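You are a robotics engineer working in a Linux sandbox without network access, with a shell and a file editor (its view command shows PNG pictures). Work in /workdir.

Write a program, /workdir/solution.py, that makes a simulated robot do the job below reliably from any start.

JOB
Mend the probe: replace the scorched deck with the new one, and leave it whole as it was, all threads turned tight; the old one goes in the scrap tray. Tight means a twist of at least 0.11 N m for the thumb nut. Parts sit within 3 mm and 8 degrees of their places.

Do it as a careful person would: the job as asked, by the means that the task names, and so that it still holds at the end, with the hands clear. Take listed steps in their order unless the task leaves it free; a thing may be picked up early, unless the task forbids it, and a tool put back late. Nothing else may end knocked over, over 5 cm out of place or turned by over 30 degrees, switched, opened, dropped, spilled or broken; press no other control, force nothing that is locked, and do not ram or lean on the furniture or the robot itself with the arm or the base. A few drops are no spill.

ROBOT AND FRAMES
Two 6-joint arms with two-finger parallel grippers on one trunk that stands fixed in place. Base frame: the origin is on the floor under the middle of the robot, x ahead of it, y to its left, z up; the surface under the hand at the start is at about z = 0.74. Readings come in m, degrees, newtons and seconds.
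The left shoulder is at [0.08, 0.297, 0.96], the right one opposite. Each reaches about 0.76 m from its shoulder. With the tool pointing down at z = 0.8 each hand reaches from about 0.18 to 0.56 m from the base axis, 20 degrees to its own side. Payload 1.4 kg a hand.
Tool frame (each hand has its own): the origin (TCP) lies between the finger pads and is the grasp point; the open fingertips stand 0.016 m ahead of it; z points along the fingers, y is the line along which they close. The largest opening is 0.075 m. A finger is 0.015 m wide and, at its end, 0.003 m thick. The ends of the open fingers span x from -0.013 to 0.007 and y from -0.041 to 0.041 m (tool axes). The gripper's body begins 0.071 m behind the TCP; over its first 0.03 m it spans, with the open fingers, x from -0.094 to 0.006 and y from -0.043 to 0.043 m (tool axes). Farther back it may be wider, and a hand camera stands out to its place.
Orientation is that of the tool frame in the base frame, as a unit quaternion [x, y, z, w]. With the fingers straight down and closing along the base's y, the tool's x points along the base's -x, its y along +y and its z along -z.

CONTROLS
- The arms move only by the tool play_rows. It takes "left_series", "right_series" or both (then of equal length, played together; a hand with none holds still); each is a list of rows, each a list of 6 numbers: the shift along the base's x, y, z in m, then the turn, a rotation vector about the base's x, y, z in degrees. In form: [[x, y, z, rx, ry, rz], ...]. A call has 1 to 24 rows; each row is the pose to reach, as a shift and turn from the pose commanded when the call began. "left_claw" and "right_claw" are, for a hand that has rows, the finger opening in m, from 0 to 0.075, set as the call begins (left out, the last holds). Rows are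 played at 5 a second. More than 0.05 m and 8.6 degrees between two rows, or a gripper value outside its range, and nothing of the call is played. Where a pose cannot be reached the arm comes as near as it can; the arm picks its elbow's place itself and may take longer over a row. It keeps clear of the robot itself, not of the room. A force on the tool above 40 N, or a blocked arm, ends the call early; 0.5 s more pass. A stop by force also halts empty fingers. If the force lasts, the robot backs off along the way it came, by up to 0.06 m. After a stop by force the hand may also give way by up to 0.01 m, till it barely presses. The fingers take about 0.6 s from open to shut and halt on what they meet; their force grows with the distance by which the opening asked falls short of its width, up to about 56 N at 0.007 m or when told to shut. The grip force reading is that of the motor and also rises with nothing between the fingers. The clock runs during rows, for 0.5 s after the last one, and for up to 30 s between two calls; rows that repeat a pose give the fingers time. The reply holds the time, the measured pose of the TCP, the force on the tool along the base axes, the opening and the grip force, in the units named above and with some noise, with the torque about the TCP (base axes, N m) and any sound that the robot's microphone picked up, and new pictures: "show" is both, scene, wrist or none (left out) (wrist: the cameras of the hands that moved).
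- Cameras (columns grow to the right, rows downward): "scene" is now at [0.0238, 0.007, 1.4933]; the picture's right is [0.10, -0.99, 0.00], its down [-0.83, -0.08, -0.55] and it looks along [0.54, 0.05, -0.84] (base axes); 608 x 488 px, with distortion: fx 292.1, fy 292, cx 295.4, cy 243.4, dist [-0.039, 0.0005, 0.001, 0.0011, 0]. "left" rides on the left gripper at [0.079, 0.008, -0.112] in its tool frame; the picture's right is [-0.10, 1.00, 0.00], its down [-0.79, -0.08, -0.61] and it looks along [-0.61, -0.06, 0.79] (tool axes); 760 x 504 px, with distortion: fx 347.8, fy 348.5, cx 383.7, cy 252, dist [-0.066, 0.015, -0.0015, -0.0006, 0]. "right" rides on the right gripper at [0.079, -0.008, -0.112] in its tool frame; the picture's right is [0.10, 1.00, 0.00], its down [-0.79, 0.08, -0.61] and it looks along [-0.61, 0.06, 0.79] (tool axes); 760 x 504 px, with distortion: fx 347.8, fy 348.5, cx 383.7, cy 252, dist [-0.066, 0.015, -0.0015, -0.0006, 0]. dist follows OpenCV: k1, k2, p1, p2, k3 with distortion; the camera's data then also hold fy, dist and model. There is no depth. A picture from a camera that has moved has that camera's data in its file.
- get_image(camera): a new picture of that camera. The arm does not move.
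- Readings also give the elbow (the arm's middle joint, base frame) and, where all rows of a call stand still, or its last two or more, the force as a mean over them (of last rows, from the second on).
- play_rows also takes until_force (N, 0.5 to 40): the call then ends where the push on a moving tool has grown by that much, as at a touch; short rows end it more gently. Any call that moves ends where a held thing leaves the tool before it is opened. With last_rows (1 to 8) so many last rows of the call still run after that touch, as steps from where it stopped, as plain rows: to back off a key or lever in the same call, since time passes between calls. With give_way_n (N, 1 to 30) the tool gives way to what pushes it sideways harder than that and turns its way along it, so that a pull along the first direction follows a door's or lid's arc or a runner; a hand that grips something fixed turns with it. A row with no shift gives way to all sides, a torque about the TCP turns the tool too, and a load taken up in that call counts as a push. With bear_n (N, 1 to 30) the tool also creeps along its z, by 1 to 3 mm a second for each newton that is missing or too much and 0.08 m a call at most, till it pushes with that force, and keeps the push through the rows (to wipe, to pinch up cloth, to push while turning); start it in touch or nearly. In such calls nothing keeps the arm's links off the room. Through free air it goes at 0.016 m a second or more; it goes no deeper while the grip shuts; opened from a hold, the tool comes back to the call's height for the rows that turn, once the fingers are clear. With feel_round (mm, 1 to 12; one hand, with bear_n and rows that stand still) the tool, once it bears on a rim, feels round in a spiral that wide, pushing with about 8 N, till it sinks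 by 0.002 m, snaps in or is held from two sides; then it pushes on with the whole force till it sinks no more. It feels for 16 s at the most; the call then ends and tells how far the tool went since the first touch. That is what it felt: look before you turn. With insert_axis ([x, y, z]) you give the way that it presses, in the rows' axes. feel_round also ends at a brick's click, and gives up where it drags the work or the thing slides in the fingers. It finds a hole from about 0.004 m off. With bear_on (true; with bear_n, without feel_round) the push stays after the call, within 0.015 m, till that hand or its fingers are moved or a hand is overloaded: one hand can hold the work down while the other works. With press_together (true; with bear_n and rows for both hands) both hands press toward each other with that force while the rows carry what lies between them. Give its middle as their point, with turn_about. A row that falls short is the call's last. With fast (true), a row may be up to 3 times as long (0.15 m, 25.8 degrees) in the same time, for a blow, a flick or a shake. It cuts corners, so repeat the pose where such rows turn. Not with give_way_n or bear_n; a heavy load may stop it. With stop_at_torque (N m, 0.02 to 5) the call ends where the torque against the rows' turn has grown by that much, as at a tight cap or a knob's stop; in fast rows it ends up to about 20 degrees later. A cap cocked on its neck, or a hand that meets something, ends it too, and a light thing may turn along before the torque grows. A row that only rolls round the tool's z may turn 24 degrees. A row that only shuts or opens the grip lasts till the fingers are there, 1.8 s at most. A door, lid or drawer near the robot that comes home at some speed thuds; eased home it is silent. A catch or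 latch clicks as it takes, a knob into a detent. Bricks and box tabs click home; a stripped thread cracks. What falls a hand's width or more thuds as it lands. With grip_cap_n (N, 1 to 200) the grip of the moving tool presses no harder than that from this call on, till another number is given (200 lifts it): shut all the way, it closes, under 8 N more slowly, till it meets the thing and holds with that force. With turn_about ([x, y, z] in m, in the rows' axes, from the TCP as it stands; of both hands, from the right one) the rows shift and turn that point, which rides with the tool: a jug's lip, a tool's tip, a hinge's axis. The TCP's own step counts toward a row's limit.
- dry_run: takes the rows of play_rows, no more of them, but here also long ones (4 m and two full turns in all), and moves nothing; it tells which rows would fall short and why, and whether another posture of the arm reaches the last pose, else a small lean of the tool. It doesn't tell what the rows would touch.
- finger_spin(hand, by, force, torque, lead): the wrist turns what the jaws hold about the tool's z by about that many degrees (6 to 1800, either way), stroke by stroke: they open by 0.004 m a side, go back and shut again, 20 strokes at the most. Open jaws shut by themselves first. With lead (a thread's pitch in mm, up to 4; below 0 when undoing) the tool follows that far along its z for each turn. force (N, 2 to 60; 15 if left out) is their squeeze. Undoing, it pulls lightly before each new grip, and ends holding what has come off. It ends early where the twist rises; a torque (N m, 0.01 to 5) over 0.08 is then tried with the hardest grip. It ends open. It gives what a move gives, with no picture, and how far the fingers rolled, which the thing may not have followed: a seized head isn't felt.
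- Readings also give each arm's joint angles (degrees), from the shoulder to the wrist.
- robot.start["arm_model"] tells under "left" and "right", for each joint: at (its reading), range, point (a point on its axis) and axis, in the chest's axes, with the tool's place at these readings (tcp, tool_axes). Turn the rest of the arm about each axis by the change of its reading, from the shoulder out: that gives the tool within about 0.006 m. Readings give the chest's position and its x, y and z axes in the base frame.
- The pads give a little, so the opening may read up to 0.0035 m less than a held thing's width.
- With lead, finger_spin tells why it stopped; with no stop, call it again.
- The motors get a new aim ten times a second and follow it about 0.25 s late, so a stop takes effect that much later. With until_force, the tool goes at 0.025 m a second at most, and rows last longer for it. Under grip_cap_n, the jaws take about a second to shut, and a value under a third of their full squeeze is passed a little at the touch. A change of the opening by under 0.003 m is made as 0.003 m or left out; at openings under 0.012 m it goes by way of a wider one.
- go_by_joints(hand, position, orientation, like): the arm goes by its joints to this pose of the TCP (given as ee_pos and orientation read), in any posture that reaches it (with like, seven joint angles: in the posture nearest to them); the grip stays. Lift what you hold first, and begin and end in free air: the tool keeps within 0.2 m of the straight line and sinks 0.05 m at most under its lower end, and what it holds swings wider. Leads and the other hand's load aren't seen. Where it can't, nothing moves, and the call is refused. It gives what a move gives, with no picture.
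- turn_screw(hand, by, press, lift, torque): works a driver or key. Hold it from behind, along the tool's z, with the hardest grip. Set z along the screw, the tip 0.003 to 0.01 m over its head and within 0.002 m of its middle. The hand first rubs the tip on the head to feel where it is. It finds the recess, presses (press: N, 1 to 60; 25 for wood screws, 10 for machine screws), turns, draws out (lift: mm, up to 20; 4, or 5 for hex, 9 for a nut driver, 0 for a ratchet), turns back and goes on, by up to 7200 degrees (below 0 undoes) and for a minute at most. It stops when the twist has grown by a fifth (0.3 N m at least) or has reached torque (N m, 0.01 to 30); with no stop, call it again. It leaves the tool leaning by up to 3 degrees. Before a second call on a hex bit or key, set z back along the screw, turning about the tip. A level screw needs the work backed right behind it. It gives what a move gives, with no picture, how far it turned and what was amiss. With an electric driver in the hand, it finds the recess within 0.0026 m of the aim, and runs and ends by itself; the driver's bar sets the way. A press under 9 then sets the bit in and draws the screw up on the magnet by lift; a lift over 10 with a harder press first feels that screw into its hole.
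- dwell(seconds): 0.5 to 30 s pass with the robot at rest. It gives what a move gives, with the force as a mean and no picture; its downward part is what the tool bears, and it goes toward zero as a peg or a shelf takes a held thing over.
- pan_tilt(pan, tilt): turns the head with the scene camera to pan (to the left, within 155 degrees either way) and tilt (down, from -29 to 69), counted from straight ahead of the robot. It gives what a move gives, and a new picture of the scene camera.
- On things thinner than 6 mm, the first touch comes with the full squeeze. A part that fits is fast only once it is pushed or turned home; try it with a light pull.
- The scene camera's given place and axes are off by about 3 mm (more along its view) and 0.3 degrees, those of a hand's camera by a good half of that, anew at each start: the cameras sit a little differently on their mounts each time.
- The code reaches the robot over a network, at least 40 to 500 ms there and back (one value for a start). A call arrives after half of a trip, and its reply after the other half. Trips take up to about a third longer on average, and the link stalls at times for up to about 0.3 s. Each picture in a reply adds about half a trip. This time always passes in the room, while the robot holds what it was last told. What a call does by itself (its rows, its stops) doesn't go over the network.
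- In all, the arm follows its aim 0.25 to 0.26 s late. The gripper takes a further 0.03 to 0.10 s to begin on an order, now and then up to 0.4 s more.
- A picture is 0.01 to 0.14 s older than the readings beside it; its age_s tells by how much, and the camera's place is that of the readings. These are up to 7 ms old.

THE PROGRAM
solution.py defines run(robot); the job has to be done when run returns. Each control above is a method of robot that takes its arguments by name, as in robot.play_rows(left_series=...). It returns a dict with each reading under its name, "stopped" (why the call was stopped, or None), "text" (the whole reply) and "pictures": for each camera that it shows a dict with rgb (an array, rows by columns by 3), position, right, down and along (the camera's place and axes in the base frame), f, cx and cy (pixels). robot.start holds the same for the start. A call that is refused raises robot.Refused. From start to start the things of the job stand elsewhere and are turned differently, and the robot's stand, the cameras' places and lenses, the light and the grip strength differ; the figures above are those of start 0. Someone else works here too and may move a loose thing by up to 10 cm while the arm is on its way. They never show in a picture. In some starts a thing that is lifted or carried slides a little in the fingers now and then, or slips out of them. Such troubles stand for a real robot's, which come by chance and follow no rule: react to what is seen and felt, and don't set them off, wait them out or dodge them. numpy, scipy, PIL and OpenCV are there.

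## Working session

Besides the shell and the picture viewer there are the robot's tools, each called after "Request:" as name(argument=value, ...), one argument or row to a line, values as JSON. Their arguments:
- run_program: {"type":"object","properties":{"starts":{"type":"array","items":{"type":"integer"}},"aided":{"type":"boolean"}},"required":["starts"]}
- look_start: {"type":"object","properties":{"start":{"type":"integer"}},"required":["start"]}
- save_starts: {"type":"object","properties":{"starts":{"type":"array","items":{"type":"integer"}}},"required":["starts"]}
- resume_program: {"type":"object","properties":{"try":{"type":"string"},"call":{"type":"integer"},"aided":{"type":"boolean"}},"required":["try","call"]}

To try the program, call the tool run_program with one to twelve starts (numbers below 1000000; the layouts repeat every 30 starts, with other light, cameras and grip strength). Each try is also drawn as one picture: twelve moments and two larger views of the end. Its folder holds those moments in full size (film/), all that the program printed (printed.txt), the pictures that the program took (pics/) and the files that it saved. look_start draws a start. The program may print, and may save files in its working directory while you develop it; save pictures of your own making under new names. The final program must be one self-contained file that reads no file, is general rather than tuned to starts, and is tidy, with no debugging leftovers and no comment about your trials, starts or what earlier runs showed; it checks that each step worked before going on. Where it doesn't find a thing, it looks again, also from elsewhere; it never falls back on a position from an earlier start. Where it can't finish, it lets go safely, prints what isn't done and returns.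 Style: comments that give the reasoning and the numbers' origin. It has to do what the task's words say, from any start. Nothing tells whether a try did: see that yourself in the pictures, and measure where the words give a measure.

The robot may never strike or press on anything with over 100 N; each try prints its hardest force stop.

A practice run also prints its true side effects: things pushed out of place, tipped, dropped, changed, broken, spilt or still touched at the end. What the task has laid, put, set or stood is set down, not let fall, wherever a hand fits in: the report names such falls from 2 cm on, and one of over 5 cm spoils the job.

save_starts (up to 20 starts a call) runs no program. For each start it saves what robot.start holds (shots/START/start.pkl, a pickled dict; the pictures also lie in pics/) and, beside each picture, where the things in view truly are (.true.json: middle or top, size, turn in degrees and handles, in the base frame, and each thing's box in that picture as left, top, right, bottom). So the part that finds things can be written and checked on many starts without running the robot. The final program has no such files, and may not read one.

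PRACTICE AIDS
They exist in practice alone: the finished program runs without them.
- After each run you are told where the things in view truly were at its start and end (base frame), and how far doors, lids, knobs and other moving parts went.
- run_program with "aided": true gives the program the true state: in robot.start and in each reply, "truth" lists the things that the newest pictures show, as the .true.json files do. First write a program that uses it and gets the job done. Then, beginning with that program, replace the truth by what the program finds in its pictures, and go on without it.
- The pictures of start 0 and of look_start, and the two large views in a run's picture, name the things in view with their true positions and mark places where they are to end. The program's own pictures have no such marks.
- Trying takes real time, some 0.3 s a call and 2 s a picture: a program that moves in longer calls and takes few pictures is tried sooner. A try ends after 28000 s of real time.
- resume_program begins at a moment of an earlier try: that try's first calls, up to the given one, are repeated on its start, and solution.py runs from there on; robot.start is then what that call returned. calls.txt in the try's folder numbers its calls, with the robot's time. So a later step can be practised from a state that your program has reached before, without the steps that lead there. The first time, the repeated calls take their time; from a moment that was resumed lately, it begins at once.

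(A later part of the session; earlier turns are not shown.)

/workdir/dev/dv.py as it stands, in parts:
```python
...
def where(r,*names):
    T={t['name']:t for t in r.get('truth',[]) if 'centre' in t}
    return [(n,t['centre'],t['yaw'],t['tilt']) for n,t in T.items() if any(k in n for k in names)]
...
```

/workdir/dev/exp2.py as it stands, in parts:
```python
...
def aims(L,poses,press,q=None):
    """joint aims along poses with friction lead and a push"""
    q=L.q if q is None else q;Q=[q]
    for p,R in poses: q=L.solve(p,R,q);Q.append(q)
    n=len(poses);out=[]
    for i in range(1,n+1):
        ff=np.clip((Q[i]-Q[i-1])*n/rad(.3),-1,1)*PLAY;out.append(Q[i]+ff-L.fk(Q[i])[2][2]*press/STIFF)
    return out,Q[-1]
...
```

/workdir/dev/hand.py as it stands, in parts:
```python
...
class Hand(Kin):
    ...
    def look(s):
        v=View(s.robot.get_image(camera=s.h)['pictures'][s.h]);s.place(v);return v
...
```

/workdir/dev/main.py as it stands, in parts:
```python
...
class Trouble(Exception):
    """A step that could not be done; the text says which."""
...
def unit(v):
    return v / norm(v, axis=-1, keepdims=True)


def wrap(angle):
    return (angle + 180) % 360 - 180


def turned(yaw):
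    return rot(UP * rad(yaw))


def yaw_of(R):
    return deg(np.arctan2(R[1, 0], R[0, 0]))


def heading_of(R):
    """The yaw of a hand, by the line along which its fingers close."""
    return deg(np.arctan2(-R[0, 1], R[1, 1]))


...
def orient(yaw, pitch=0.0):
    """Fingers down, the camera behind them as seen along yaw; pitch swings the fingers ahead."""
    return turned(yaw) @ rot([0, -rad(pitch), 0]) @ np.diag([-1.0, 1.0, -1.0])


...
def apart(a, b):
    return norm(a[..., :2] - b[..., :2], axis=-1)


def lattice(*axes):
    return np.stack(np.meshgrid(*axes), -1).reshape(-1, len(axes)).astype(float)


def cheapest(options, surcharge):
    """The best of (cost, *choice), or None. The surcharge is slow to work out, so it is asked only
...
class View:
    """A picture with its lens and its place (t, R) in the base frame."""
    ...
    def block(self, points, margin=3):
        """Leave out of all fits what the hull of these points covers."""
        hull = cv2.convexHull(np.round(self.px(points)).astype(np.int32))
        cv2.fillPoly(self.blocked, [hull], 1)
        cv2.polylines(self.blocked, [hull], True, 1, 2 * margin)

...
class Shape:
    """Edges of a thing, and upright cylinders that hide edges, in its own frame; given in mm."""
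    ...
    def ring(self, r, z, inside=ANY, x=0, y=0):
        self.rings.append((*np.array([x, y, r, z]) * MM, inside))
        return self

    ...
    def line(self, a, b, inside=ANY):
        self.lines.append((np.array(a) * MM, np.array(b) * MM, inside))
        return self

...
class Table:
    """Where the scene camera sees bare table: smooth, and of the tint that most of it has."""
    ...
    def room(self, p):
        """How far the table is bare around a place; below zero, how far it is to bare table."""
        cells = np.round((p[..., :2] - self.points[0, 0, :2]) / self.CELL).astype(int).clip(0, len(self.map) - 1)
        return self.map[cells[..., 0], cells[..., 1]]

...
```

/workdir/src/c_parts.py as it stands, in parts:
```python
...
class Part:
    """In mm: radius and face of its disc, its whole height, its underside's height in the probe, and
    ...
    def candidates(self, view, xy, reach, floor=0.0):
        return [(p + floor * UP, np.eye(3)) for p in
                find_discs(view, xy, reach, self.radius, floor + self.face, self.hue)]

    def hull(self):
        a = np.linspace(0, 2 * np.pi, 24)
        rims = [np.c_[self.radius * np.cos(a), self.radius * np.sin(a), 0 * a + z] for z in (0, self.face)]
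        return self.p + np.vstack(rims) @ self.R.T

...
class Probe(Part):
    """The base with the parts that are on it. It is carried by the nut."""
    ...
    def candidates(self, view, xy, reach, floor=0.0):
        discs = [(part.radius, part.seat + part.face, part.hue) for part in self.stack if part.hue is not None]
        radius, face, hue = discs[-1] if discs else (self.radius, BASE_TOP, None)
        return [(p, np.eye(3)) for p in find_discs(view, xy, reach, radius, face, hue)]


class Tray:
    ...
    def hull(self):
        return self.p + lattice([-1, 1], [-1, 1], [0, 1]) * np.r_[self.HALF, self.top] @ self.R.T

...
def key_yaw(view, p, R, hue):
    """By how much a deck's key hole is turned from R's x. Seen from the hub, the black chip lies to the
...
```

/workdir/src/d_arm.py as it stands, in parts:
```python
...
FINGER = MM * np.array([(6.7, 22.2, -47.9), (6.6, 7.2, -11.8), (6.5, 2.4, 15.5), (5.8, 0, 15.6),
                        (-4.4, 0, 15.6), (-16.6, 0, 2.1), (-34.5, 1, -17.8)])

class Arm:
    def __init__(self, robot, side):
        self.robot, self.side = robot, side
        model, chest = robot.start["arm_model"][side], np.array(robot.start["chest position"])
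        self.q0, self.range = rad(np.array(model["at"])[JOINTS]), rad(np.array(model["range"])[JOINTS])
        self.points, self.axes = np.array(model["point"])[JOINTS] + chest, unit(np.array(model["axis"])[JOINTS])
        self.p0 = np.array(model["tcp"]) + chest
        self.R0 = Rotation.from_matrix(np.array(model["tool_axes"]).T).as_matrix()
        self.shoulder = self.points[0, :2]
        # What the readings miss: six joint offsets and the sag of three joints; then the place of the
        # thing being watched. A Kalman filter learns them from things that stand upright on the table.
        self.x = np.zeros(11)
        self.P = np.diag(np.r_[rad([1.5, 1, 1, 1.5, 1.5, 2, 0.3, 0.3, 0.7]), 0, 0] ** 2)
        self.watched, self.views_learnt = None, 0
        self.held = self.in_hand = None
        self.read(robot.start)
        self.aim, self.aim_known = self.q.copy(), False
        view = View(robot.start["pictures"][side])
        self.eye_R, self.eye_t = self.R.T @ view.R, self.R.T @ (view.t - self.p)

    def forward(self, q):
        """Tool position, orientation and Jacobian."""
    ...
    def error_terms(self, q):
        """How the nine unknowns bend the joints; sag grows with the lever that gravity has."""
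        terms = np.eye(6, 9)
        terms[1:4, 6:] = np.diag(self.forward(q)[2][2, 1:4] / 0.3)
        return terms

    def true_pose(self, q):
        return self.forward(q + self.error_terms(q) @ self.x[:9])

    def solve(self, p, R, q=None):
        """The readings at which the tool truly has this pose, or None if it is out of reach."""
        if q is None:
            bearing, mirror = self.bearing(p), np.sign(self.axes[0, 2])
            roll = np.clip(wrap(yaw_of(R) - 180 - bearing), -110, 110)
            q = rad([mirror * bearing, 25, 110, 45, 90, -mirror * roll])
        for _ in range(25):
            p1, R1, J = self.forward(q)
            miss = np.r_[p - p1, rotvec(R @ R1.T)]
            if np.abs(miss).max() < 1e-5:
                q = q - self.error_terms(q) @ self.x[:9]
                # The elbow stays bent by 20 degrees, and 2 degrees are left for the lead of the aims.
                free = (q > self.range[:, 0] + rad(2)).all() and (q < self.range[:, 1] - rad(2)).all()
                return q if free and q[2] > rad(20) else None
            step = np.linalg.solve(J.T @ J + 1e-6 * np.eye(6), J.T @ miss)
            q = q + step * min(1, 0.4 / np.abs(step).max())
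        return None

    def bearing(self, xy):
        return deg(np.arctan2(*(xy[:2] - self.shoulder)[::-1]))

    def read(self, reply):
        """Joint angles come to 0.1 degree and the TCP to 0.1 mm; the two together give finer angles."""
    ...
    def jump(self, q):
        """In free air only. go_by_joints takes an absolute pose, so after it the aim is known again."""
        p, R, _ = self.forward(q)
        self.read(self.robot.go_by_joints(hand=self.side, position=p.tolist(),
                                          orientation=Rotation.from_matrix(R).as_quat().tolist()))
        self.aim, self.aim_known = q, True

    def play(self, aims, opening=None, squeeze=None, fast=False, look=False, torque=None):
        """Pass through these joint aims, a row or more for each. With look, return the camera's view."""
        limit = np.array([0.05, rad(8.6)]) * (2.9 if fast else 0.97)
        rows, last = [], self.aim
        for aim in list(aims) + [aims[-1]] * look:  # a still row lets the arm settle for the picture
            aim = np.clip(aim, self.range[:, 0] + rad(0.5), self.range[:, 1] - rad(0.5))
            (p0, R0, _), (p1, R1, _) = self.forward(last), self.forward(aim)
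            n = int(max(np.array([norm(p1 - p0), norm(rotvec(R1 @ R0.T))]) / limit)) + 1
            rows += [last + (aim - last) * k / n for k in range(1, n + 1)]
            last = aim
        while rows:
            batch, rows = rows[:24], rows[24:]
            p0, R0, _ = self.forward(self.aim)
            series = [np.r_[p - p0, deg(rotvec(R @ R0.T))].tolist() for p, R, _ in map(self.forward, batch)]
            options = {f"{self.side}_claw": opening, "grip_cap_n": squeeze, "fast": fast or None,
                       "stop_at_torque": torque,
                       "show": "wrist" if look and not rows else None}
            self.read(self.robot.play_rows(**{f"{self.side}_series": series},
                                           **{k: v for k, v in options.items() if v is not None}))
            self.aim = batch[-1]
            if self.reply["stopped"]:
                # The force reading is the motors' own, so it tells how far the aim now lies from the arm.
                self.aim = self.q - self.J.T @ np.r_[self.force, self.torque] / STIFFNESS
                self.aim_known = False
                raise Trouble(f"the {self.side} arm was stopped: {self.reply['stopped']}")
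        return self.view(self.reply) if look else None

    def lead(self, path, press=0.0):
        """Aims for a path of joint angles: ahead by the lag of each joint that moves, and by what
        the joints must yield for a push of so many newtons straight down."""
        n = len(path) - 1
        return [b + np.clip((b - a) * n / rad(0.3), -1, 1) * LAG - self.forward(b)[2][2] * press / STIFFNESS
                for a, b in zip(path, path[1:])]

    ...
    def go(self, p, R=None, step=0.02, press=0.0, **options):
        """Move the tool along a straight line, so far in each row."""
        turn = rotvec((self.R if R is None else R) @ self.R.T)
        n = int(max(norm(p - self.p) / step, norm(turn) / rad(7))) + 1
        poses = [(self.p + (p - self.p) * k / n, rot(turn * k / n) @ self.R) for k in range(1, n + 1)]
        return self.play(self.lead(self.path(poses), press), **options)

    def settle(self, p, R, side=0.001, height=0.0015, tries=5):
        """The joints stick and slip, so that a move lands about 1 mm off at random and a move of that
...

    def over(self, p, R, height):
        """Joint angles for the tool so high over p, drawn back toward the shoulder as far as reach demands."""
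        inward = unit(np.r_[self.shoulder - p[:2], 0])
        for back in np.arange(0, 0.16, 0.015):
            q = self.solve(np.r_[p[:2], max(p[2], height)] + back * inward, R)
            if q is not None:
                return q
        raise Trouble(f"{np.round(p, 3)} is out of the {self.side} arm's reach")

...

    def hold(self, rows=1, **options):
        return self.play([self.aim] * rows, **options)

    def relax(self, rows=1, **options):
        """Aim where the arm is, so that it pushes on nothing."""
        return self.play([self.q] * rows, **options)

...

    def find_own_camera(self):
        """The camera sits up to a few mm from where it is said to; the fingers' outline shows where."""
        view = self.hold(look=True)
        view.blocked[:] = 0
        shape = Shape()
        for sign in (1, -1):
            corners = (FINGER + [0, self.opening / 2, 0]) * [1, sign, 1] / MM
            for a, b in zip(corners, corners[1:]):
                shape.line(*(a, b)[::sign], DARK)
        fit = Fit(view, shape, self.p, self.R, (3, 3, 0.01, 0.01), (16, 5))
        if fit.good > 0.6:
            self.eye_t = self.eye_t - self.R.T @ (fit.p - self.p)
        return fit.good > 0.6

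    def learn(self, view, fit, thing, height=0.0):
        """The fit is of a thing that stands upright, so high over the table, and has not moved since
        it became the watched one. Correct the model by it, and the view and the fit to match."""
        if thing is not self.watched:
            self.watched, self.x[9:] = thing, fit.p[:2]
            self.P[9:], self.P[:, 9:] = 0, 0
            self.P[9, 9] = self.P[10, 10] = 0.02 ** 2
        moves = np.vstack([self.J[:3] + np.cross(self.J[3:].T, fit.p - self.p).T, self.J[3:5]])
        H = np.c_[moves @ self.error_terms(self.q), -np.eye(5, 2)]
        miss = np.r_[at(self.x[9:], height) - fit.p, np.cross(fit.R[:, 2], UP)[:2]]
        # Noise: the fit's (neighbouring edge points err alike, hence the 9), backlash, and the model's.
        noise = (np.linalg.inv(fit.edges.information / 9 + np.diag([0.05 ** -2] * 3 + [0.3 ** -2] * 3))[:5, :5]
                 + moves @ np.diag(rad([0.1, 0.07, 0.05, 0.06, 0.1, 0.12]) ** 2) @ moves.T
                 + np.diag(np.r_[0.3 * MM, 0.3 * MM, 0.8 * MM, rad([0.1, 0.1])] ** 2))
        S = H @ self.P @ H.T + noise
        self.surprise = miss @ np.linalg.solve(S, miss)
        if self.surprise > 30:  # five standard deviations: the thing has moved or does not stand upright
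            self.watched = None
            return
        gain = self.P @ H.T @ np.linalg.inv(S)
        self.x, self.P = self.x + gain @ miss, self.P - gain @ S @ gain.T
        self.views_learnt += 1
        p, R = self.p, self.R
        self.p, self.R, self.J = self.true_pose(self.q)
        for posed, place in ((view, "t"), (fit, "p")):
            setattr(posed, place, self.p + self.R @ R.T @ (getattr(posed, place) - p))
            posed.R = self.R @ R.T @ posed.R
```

View /workdir/pics/a.png

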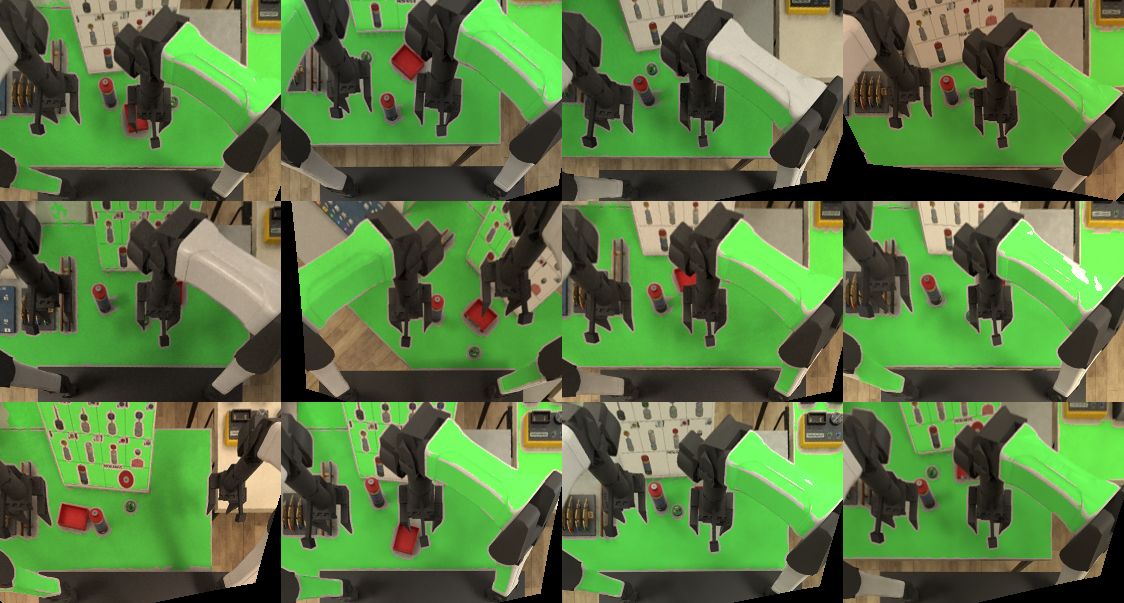

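```bash
cd /workdir && python3 - <<'EOF'
s=open('src/d_arm.py').read()
def rep(a,b):
    global s
    assert s.count(a)==1,a
    s=s.replace(a,b)
rep('''

class Arm:''','''# Points on the hand, to keep it off things: its body and wrist, its camera, and one finger.
BODY = MM * np.vstack([lattice([-94, -61, -27, 6], [-45, -15, 15, 45], [-71, -105, -140, -180]),
                       lattice([64, 94], [-23, 0, 23], [-97, -127]), [(40, 0, -105)]])
FINGER_SKIN = np.vstack([FINGER, MM * np.array([(-4.4, 3, 15.6), (-16.6, 4, 2.1), (6.6, 5, 2), (6.6, 15, -30),
                                                (-15, 9, -15), (-52, 4, -39), (-20, 15, -40), (7, 30, -62)])])


def hand_points(p, R, opening):
    finger = FINGER_SKIN + [0, opening / 2, 0]
    return p + np.vstack([BODY, finger, finger * [1, -1, 1]]) @ R.T


class Arm:''')
rep('''        self.shoulder = self.points[0, :2]
''','''        self.shoulder, self.outward = self.points[0, :2], np.sign(self.points[0, 1])
''')
rep('''        self.watched, self.views_learnt = None, 0
        self.held = self.in_hand = None
''','''        self.watched = self.held = self.in_hand = None
''')
rep('''        self.eye_R, self.eye_t = self.R.T @ view.R, self.R.T @ (view.t - self.p)
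''','''        self.eye_R, self.eye_t = self.R.T @ view.R, self.R.T @ (view.t - self.p)
        self.find_own_camera(view)
''')
rep('''        for _ in range(25):''','''        for _ in range(15):''')
rep('''                # The elbow stays bent by 20 degrees, and 2 degrees are left for the lead of the aims.
                free = (q > self.range[:, 0] + rad(2)).all() and (q < self.range[:, 1] - rad(2)).all()
                return q if free and q[2] > rad(20) else None
''','''                # The elbow stays bent by 12 degrees, and 2 degrees are left for the lead of the aims.
                free = (q > self.range[:, 0] + rad(2)).all() and (q < self.range[:, 1] - rad(2)).all()
                return q if free and q[2] > rad(12) else None
''')
rep("fast=False, look=False, torque=None):","fast=False, look=False):")
rep('''                       "stop_at_torque": torque,
''','')
a=s.index("    def over(self");b=s.index("    def hold(self")
s=s[:a]+'''    def column(self, p, R, height):
        """Joint angles from p up to this height; drawn back toward the shoulder as far as reach demands."""
        inward, path, back = unit(np.r_[self.shoulder - p[:2], 0]), [], 0.0
        for z in np.linspace(p[2], max(p[2], height), max(int(np.ceil((height - p[2]) / 0.028)), 0) + 1):
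            while (q := self.solve(np.r_[p[:2], z] + back * inward, R, path[-1] if path else None)) is None:
                back += 0.008
                if back > 0.2 or not path:
                    raise Trouble(f"{np.round(p, 3)} is out of the {self.side} arm's reach")
            path.append(q)
        return path

    def rise(self, height):
        if self.p[2] < height - 0.005:
            self.play(self.lead(self.column(self.p + 0.004 * UP, self.R, height + 0.001)) or [self.aim])
        if not self.aim_known:
            self.jump(self.q)

    def travel(self, p, R, height, **options):
        """Up to this height, across by the joints (which meets no limit on the way), and down to p."""
        down = self.column(p, R, height)[::-1]
        self.rise(height)
        start, end = self.q, down[0]
        n = int(max(norm(self.true_pose(end)[0] - self.p) / 0.035, np.abs(end - start).max() / rad(7))) + 1
        across = [start + (end - start) * k / n for k in range(n + 1)]
        for k, q in enumerate(across):
            p1, R1, _ = self.true_pose(q)
            if 0 < k < n and p1[2] < height - 0.005:
                across[k] = self.column(p1, R1, height)[-1]
        return self.play(self.lead(across) + [end] * (len(down) > 1) + self.lead(down), **options)

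'''+s[b:]
a=s.index("    def find_own_camera(self");b=s.index("    def learn(self")
s=s[:a]+'''    def find_own_camera(self, view):
        """The camera sits up to a few mm from where it is said to; the fingers' outline shows where."""
        shape = Shape()
        for sign in (1, -1):
            corners = (FINGER + [0, self.opening / 2, 0]) * [1, sign, 1] / MM
            for a, b in zip(corners, corners[1:]):
                shape.line(*(a, b)[::sign], DARK)
        fit = Fit(view, shape, self.p, self.R, (3, 3, 0.01, 0.01), (16, 5))
        if fit.good > 0.6:
            self.eye_t = self.eye_t - self.R.T @ (fit.p - self.p)

    def errors(self, p):
        """How the nine unknowns shift and tilt what the camera sees at p."""
        return np.vstack([self.J[:3] + np.cross(self.J[3:].T, p - self.p).T, self.J[3:5]])

    def doubt(self, p):
        """For a Fit at p: twice what the filter itself doubts, and no less than 2 mm and 0.7 degrees."""
        H = self.errors(p) @ self.error_terms(self.q)
        spread = 2 * np.sqrt(np.diag(H @ self.P[:9, :9] @ H.T))
        return 3 + spread[2] / MM, 2 + spread[2] / MM, 0.7 + deg(spread[3:].max()), 1

'''+s[b:]
rep('''        moves = np.vstack([self.J[:3] + np.cross(self.J[3:].T, fit.p - self.p).T, self.J[3:5]])
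''','''        moves = self.errors(fit.p)
''')
rep('''        self.views_learnt += 1
''','')
rep('''            self.watched = None
            return
''','''            log("   SURPRISE %.0f" % self.surprise, miss * 1e3)
            self.watched = None
            return
''')
open('src/d_arm.py','w').write(s)
EOF
cat > src/e_plan.py <<'EOF'


# ---------------------------------------------------------------------------------------------
# Choosing grips and places. Costs are in rough units of "one drawback": 90 degrees of swing of
# the hand from straight out, 20 degrees of pitch, or 0.2 m more to travel.
# ---------------------------------------------------------------------------------------------

SWINGS = (0, 20, -20, 45, -45, 70, -70, 95, -95)
PITCHES = (0, 15, 27, 37, 44, 49)  # beyond 50 degrees the camera would meet the table


def grip_point(part, p, R):
    """Where the TCP must be for the pads to meet the part, standing at p, just above the fingertips."""
    pad = MM * np.array([-4 * R[2, 0], 0, 11.5])
    lowest = (FINGER[2:5] * [1, 0, 1] @ R[2]).min()
    return np.r_[p[:2] - (R @ pad)[:2], p[2] + part.grip - lowest]


def hindrance(arm, part, p, swing, pitch, others, opening=None):
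    """The cost of having the hand on a part at p, for a stretched arm and for things that stand close;
    infinite if the arm can't get there or would come within 8 mm of something on its way down."""
    R = orient(arm.bearing(p) + swing, pitch)
    tcp, opening = grip_point(part, p, R), opening or part.opening
    if apart(tcp, arm.shoulder) > 0.5 + 0.0045 * pitch:  # a bound on the reach that spares solving
        return np.inf

    def gap(points):
        return min([thing.gap(points).min() for thing in others if thing is not part], default=1)

    least = gap(hand_points(tcp, R, opening))
    q = arm.solve(tcp, R) if least > 0.008 else None
    if q is None or q[2] < rad(18):
        return np.inf
    try:
        way = [arm.true_pose(q)[:2] for q in arm.column(tcp, R, TABLE + 0.17)[2::2]]
    except Trouble:
        return np.inf
    least = min([least] + [gap(hand_points(*pose, opening)) for pose in way])
    return np.inf if least < 0.008 else max(0.025 - least, 0) / 0.006 + max(55 - deg(q[2]), 0) / 25
EOF
cat > src/f_job.py <<'EOF'


# ---------------------------------------------------------------------------------------------
# The job
# ---------------------------------------------------------------------------------------------

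STROKE = 108  # degrees to either side; the wrist rolls 118
NUT_GRIP = 0.1325  # the TCP over the probe's foot: fingertips 5 mm above the lid
LIFT = 0.105  # so high, the other hand's camera passes over the tray when that hand holds the base
TIGHT, TIGHTEN_TO = 0.11, 0.19  # N m; the readings scatter by 0.03, hence the margin


class Job:
    def __init__(self, robot):
        self.robot = robot
        self.arms = self.worker, self.helper = Arm(robot, "left"), Arm(robot, "right")
        # The lowest deck is taken with the hand leaning back, or the rod would meet the hand's body.
        self.old = Part("scorched deck", GREEN, 25, 10, 18, 30, 2, 30, pitch=-12)
        self.new = Part("new deck", GREEN, 25, 10, 18, 30, 2, 30, pitch=-12)
        self.decks = [Part("camera deck", PURPLE, 25, 10, 18, 48, 2, 30),
                      Part("compass deck", BLUE, 25, 10, 18, 66, 2, 30),
                      Part("radio deck", YELLOW, 25, 10, 18, 84, 2, 30)]
        self.shell = Part("shell", None, 29, 72, 72, 30, 50, 15)
        self.lid = Part("lid", RED, 29, 10, 10, 102, 2.5, 30)
        self.nut = Part("nut", None, 11.7, 14, 14, 117, 1.5, 30)
        self.probe, self.tray = Probe([self.old, *self.decks], self.shell, self.lid, self.nut), Tray()
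        self.stack, self.on_table = self.probe.stack, [self.probe, self.new, self.tray]
        self.table = self.key = None

    # ----- Seeing

    def others(self, thing=None):
        return [other for other in self.on_table if other is not thing and other.p is not None]

    def survey(self, things, pan=0):
        """With the hands out of the way, map the table and find these things by the scene camera."""
        for arm in self.arms:
            self.rest(arm)
        view = View(self.robot.pan_tilt(pan=pan, tilt=56)["pictures"]["scene"])
        self.table, missing = Table(view), []
        for thing in things:
            fits = [Fit(view, thing.shape(marks=False), p, R, (5, 3, 0.3, 5), (4,))
                    for p, R in thing.candidates(view, AHEAD, 0.55)[:8]
                    if -thing.radius - 0.04 < self.table.room(p) < 0.005
                    and all(apart(p, other.p) > 0.035 for other in self.others(thing))]
            fit = max(fits, key=lambda fit: fit.good, default=None)
            log("survey", thing.name, [(f.p[:2] * 1e3, round(f.good, 2)) for f in fits])
            if fit is None or fit.good < (0.35 if thing is self.tray else 0.55):
                missing.append(thing)
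            else:
                thing.p, thing.R = at(fit.p), turned(yaw_of(fit.R)) if thing is self.tray else thing.R
        return missing

    def locate(self, arm, view, thing, reach=0.035, floor=0.0, learn=True):
        """Find a thing that stands within reach of where it was, in a view of the hand's camera."""
        for other in self.others(thing):
            if other is not self.tray and other is not self.shell:
                view.block(other.hull())
        doubt = arm.doubt(thing.p)
        doubt = (*doubt[:3], 5) if thing is self.tray else doubt
        fit = max((Fit(view, thing.shape(marks=False), p, R, doubt)
                   for p, R in thing.candidates(view, thing.p, reach, floor)[:2 + 2 * (reach > 0.05)]),
                  key=lambda fit: fit.good * fit.edges.share ** 0.5, default=None)
        note(view, fit, "locate " + thing.name, thing.p)
        if fit is None or fit.good < (0.4 if thing is self.tray else 0.55):
            raise Trouble(f"the {thing.name} is not where it stood")
        if thing.keyed:
            R = fit.R @ turned(key_yaw(view, fit.p, fit.R, thing.hue))
            fit = Fit(view, thing.shape(), fit.p, R, (1, 1, doubt[2], 3), (3,))
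        if learn and thing is not self.tray:
            arm.learn(view, fit, thing, floor)
        thing.p = fit.p
        if thing.keyed or thing is self.tray:
            thing.R = turned(yaw_of(fit.R))
        return fit

    def search(self, thing):
        """Look for a thing that has been moved or dropped: with each hand from several sides, and in
        between with the scene camera."""
        for swing, pan in ((0, 0), (60, 20), (-60, -20)):
            if thing.hue is not None and thing.p is None and self.survey([thing], pan):
                continue
            for arm in sorted(self.arms, key=lambda arm: apart(thing.p, arm.shoulder)):
                # From 0.15 m before it and 0.19 m up, the picture takes in 0.13 m all round it.
                yaw = arm.bearing(thing.p) + swing
                p = at(thing.p - turned(yaw) @ [0.15, 0, 0], 0.19)
                R = orient(yaw, np.clip(300 * (apart(p, arm.shoulder) - 0.38), 0, 40))
                if arm.held is None and arm.solve(p, R) is not None:
                    try:
                        self.locate(arm, self.travel(arm, p, R, opening=0.075, look=True), thing, 0.14, learn=False)
                        return
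                    except Trouble:
                        break
            if thing.hue is not None and not self.survey([thing], pan):
                return
        raise Trouble(f"the {thing.name} is nowhere to be seen standing on the table")

    def see_probe(self, arm, view):
        """A close look past what the hand holds; returns how far the probe is off the table."""
        fit = Fit(view, self.probe.shape(), self.probe.p, np.eye(3), (3, 1.5, 0.3, 1))
        note(view, fit, "probe", self.probe.p)
        if fit.good < 0.4:
            raise Trouble("the probe is not where it stood")
        self.probe.p = at(fit.p)
        return fit.p[2] - TABLE

    def see_held(self, arm, view):
        """Find the held part in the fingers, in which it may have slid."""
        part = arm.held
        p, R = arm.p + arm.R @ arm.in_hand[0], arm.R @ arm.in_hand[1]
        fit = Fit(view, part.shape(), p, R, (2, 2, 1, 2))
        if fit.good < 0.6:
            fit = max(fit, Fit(view, part.shape(), p, R, (6, 6, 8, 8), (22, 10, 4)), key=lambda fit: fit.good)
        note(view, fit, "held " + part.name, p)
        if fit.good < 0.4 or arm.opening < part.width - 0.005:
            raise Trouble(f"the {part.name} is not in the fingers")
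        part.p, part.R = fit.p, fit.R
        arm.in_hand = arm.R.T @ (fit.p - arm.p), arm.R.T @ fit.R
        if part is not self.shell:
            view.block(part.hull())

    def see_nut(self, arm, view, height=0.0):
        """Find the probe under the open hand; returns by how much the nut stands above the lid."""
        probe = Fit(view, self.probe.shape(), self.probe.p, np.eye(3), (3, 4, 1.5, 1), (16, 6))
        note(view, probe, "lid", self.probe.p)
        if probe.good < 0.5:
            raise Trouble("the probe is not where it stood")
        if not height:
            arm.watched = None
            arm.learn(view, probe, self.probe)
        self.probe.p = probe.p if height else at(probe.p)
        nut = Fit(view, Shape().ring(11.7, 126).ring(2.8, 126), probe.p + 0.0025 * UP, probe.R,
                  (0.3, 3, 0.01, 0.01), (8, 3))
        note(view, nut, "nut", probe.p)
        if nut.good < 0.5:
            raise Trouble("the nut is not on the rod")
        return (nut.p - probe.p) @ probe.R[:, 2]

    # ----- Moving, gripping and setting down

    def travel_height(self, arm):
        """Of the TCP, for all that hangs from it to pass 20 mm over the probe; or, for the probe itself,
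        over the tray and what lies about."""
        hang = 0.017 if arm.held is None else max(0.017, arm.p[2] - (arm.p + arm.R @ arm.in_hand[0])[2] + 0.005)
        return TABLE + hang + (0.045 if arm.held is self.probe else self.probe.top + 0.02)

    def travel(self, arm, p, R, **options):
        for other in self.arms:
            if other is not arm and other.held is None:
                self.rest(other)
        return arm.travel(p, R, self.travel_height(arm), **options)

    def rest(self, arm):
        """Out to the side, where the arm hides nothing and is not in the other's way."""
        R = orient(40 * arm.outward)
        p = at(np.r_[arm.shoulder, 0] - 0.25 * R[:, 0], 0.24)
        if norm(arm.p - p) > 0.03:
            arm.travel(p, R, self.travel_height(arm))

    @staticmethod
    def tool_pose(arm, p, heading):
        """The tool's pose, at this heading, that holds its part upright at p."""
        R = turned(heading - heading_of(arm.in_hand[1].T)) @ arm.in_hand[1].T
        return p - R @ arm.in_hand[0], R

    def close_on(self, arm, part, R, look):
        """Come down on a part, looking again on the way, for it may be moved at any time; then grip it."""
        for above in (0.02, 0.0, 0.0):
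            p = grip_point(part, part.p, R)
            if above:
                view = arm.go(p + above * UP, R, look=True)
            else:
                arm.settle(p, R, 0.0015)
                view = arm.hold(look=True)
            look(view)
            if not above and norm(grip_point(part, part.p, R) - arm.p) < 0.0028:
                break
        arm.in_hand = arm.R.T @ (part.p - arm.p), arm.R.T @ part.R
        view = arm.relax(5, opening=0.0, squeeze=part.squeeze, look=True)
        log("   shut", part.name, (grip_point(part, part.p, R) - arm.p) * 1e3, arm.opening)
        arm.watched = None
        if abs(arm.opening - part.width + 0.001) > 0.003:  # the pads give by about a millimetre
            arm.relax(3, opening=part.opening)
            raise Trouble(f"the fingers missed the {part.name}")
        arm.held = part
        self.see_held(arm, view)

    def pick(self, arm, part, swing, pitch):
        log("PICK", part.name, arm.side, swing, pitch, part.p * 1e3)
        R = orient(arm.bearing(part.p) + swing, pitch)
        view = self.travel(arm, grip_point(part, part.p, R) + 0.05 * UP, R, opening=part.opening, look=True)
        self.locate(arm, view, part)
        self.close_on(arm, part, R, lambda view: self.locate(arm, view, part, 0.012))
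        self.on_table.remove(part)

    def release(self, arm, opening=None):
        part = arm.held
        part.p, part.R = arm.p + arm.R @ arm.in_hand[0], turned(yaw_of(arm.R @ arm.in_hand[1]))
        arm.relax(3, opening=opening or part.opening)
        arm.held = arm.watched = None

    def set_down(self, arm, p, heading, opening=None):
        """Stand the held part at p, which is just below it, and look that it stands."""
        part = arm.held
        tcp, R = self.tool_pose(arm, p, heading)
        for depth in (0.004, 0.010, 0.016):
            arm.go(tcp - depth * UP, R, step=0.006)
            log("   down", (arm.p - tcp) * 1e3, arm.force)
            if arm.p[2] > tcp[2] - depth + 0.002:  # the arm stops short: the part stands
                break
        if arm.p[2] > tcp[2] + 0.008:
            raise Trouble(f"something lies where the {part.name} was to go")
        self.release(arm, opening)
        self.on_table.append(part)
        view = arm.play(arm.lead(arm.column(arm.p, arm.R, arm.p[2] + 0.035)), look=True)
        self.locate(arm, view, part, floor=p[2] - TABLE)

    def place(self, arm, p, swing):
        log("PLACE", arm.held.name, arm.side, swing, p * 1e3)
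        heading = arm.bearing(p) + swing
        self.see_held(arm, self.travel(arm, *self.tool_pose(arm, p + 0.02 * UP, heading), look=True))
        self.set_down(arm, p, heading)

    # ----- Choosing

    def best_grip(self, part, p, yaw, goal):
        """The cheapest (cost, arm, swing, pitch) to take a part that stands so. goal(arm, pitch, twist) is
        the cost of what is to be done with it then; twist is the part's yaw from the hand's heading."""
        options = [(abs(swing) / 90 + abs(pitch) / 20 + (arm is self.helper)
                    + goal(arm, pitch, wrap(yaw - arm.bearing(p) - swing)), arm, swing, pitch)
                   for arm in self.arms for swing in SWINGS for pitch in {part.pitch, *PITCHES}]

        def surcharge(arm, swing, pitch):
            tips = p + np.outer([1, -1], turned(arm.bearing(p) + swing)[:, 1]) * (part.radius + 0.03)
            cramped = np.sum(self.table.room(tips) < -0.005) * (part is not self.probe)
            return cramped + hindrance(arm, part, p, swing, pitch, self.others(part))

        return cheapest([option for option in options if option[0] < np.inf], surcharge)

    def probe_goal(self, part):
        def goal(arm, pitch, twist):
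            known = part.keyed and self.key is not None
            swing = abs(wrap(self.key - twist - arm.bearing(self.probe.p))) if known else 0
            return swing / 45 if arm is self.worker and pitch == part.pitch and swing < 66 else np.inf
        return goal

    def tray_drop(self, arm, pitch):
        """The cheapest (cost, place in the tray's frame, swing) to stand the old deck in the tray."""
        def surcharge(offset, swing):
            p = at(self.tray.p + self.tray.R @ offset, self.tray.floor)
            return hindrance(arm, self.old, p, swing, pitch, self.others(self.old), self.old.width + 0.01)

        return cheapest([(norm(offset) / 0.04 + abs(swing) / 90, offset, swing) for swing in SWINGS[:5]
                         for offset in MM * lattice([-26, -13, 0, 13, 26], [-11, 0, 11], [0])], surcharge)

    def tray_goal(self):
        drops = {(arm, pitch): self.tray_drop(arm, pitch) for arm in self.arms for pitch in (self.old.pitch, *PITCHES)}
        return lambda arm, pitch, twist: drops[arm, pitch][0] if drops[arm, pitch] else np.inf

    @staticmethod
    def held_as(arm):
        """The pitch of the hand, and the part's twist in it, when the held part is upright."""
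        R = arm.in_hand[1].T
        return deg(np.arctan2(-R[2, 0], -R[2, 2])), wrap(-heading_of(R))

    def free_spots(self, part, gap):
        """Where the part would stand on bare table, this far from everything else."""
        spots = self.table.spots(part.radius + 0.008)
        for other in self.others(part):
            spots = spots[other.gap(spots) > part.radius + gap + 0.03 * (other is self.probe)]
        return spots

    def park(self, arm, goal):
        """Stand the held part near the probe, so that it can be taken from there for its goal."""
        part, (pitch, twist) = arm.held, self.held_as(arm)
        spots = self.free_spots(part, 0.022)
        spots = spots[(apart(spots, arm.shoulder) > 0.19) & (apart(spots, self.worker.shoulder) < 0.47)]
        ways = {}

        def surcharge(p, swing):
            cost = hindrance(arm, part, p, swing, pitch, self.others(part))
            if cost < np.inf:
                ways[cost] = self.best_grip(part, p, arm.bearing(p) + swing + twist, goal)
                cost += 0.3 * ways[cost][0] if ways[cost] else np.inf
            return cost

        best = cheapest([(apart(p, self.probe.p) / 0.2 + abs(swing) / 180 + max(0.05 - self.table.room(p), 0) / 0.04,
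                          p, swing) for p in spots for swing in SWINGS], surcharge)
        if best is None:
            raise Trouble(f"there is no room on the table for the {part.name}")
        self.place(arm, *best[1:])
EOF
```

```text
(no output)
```

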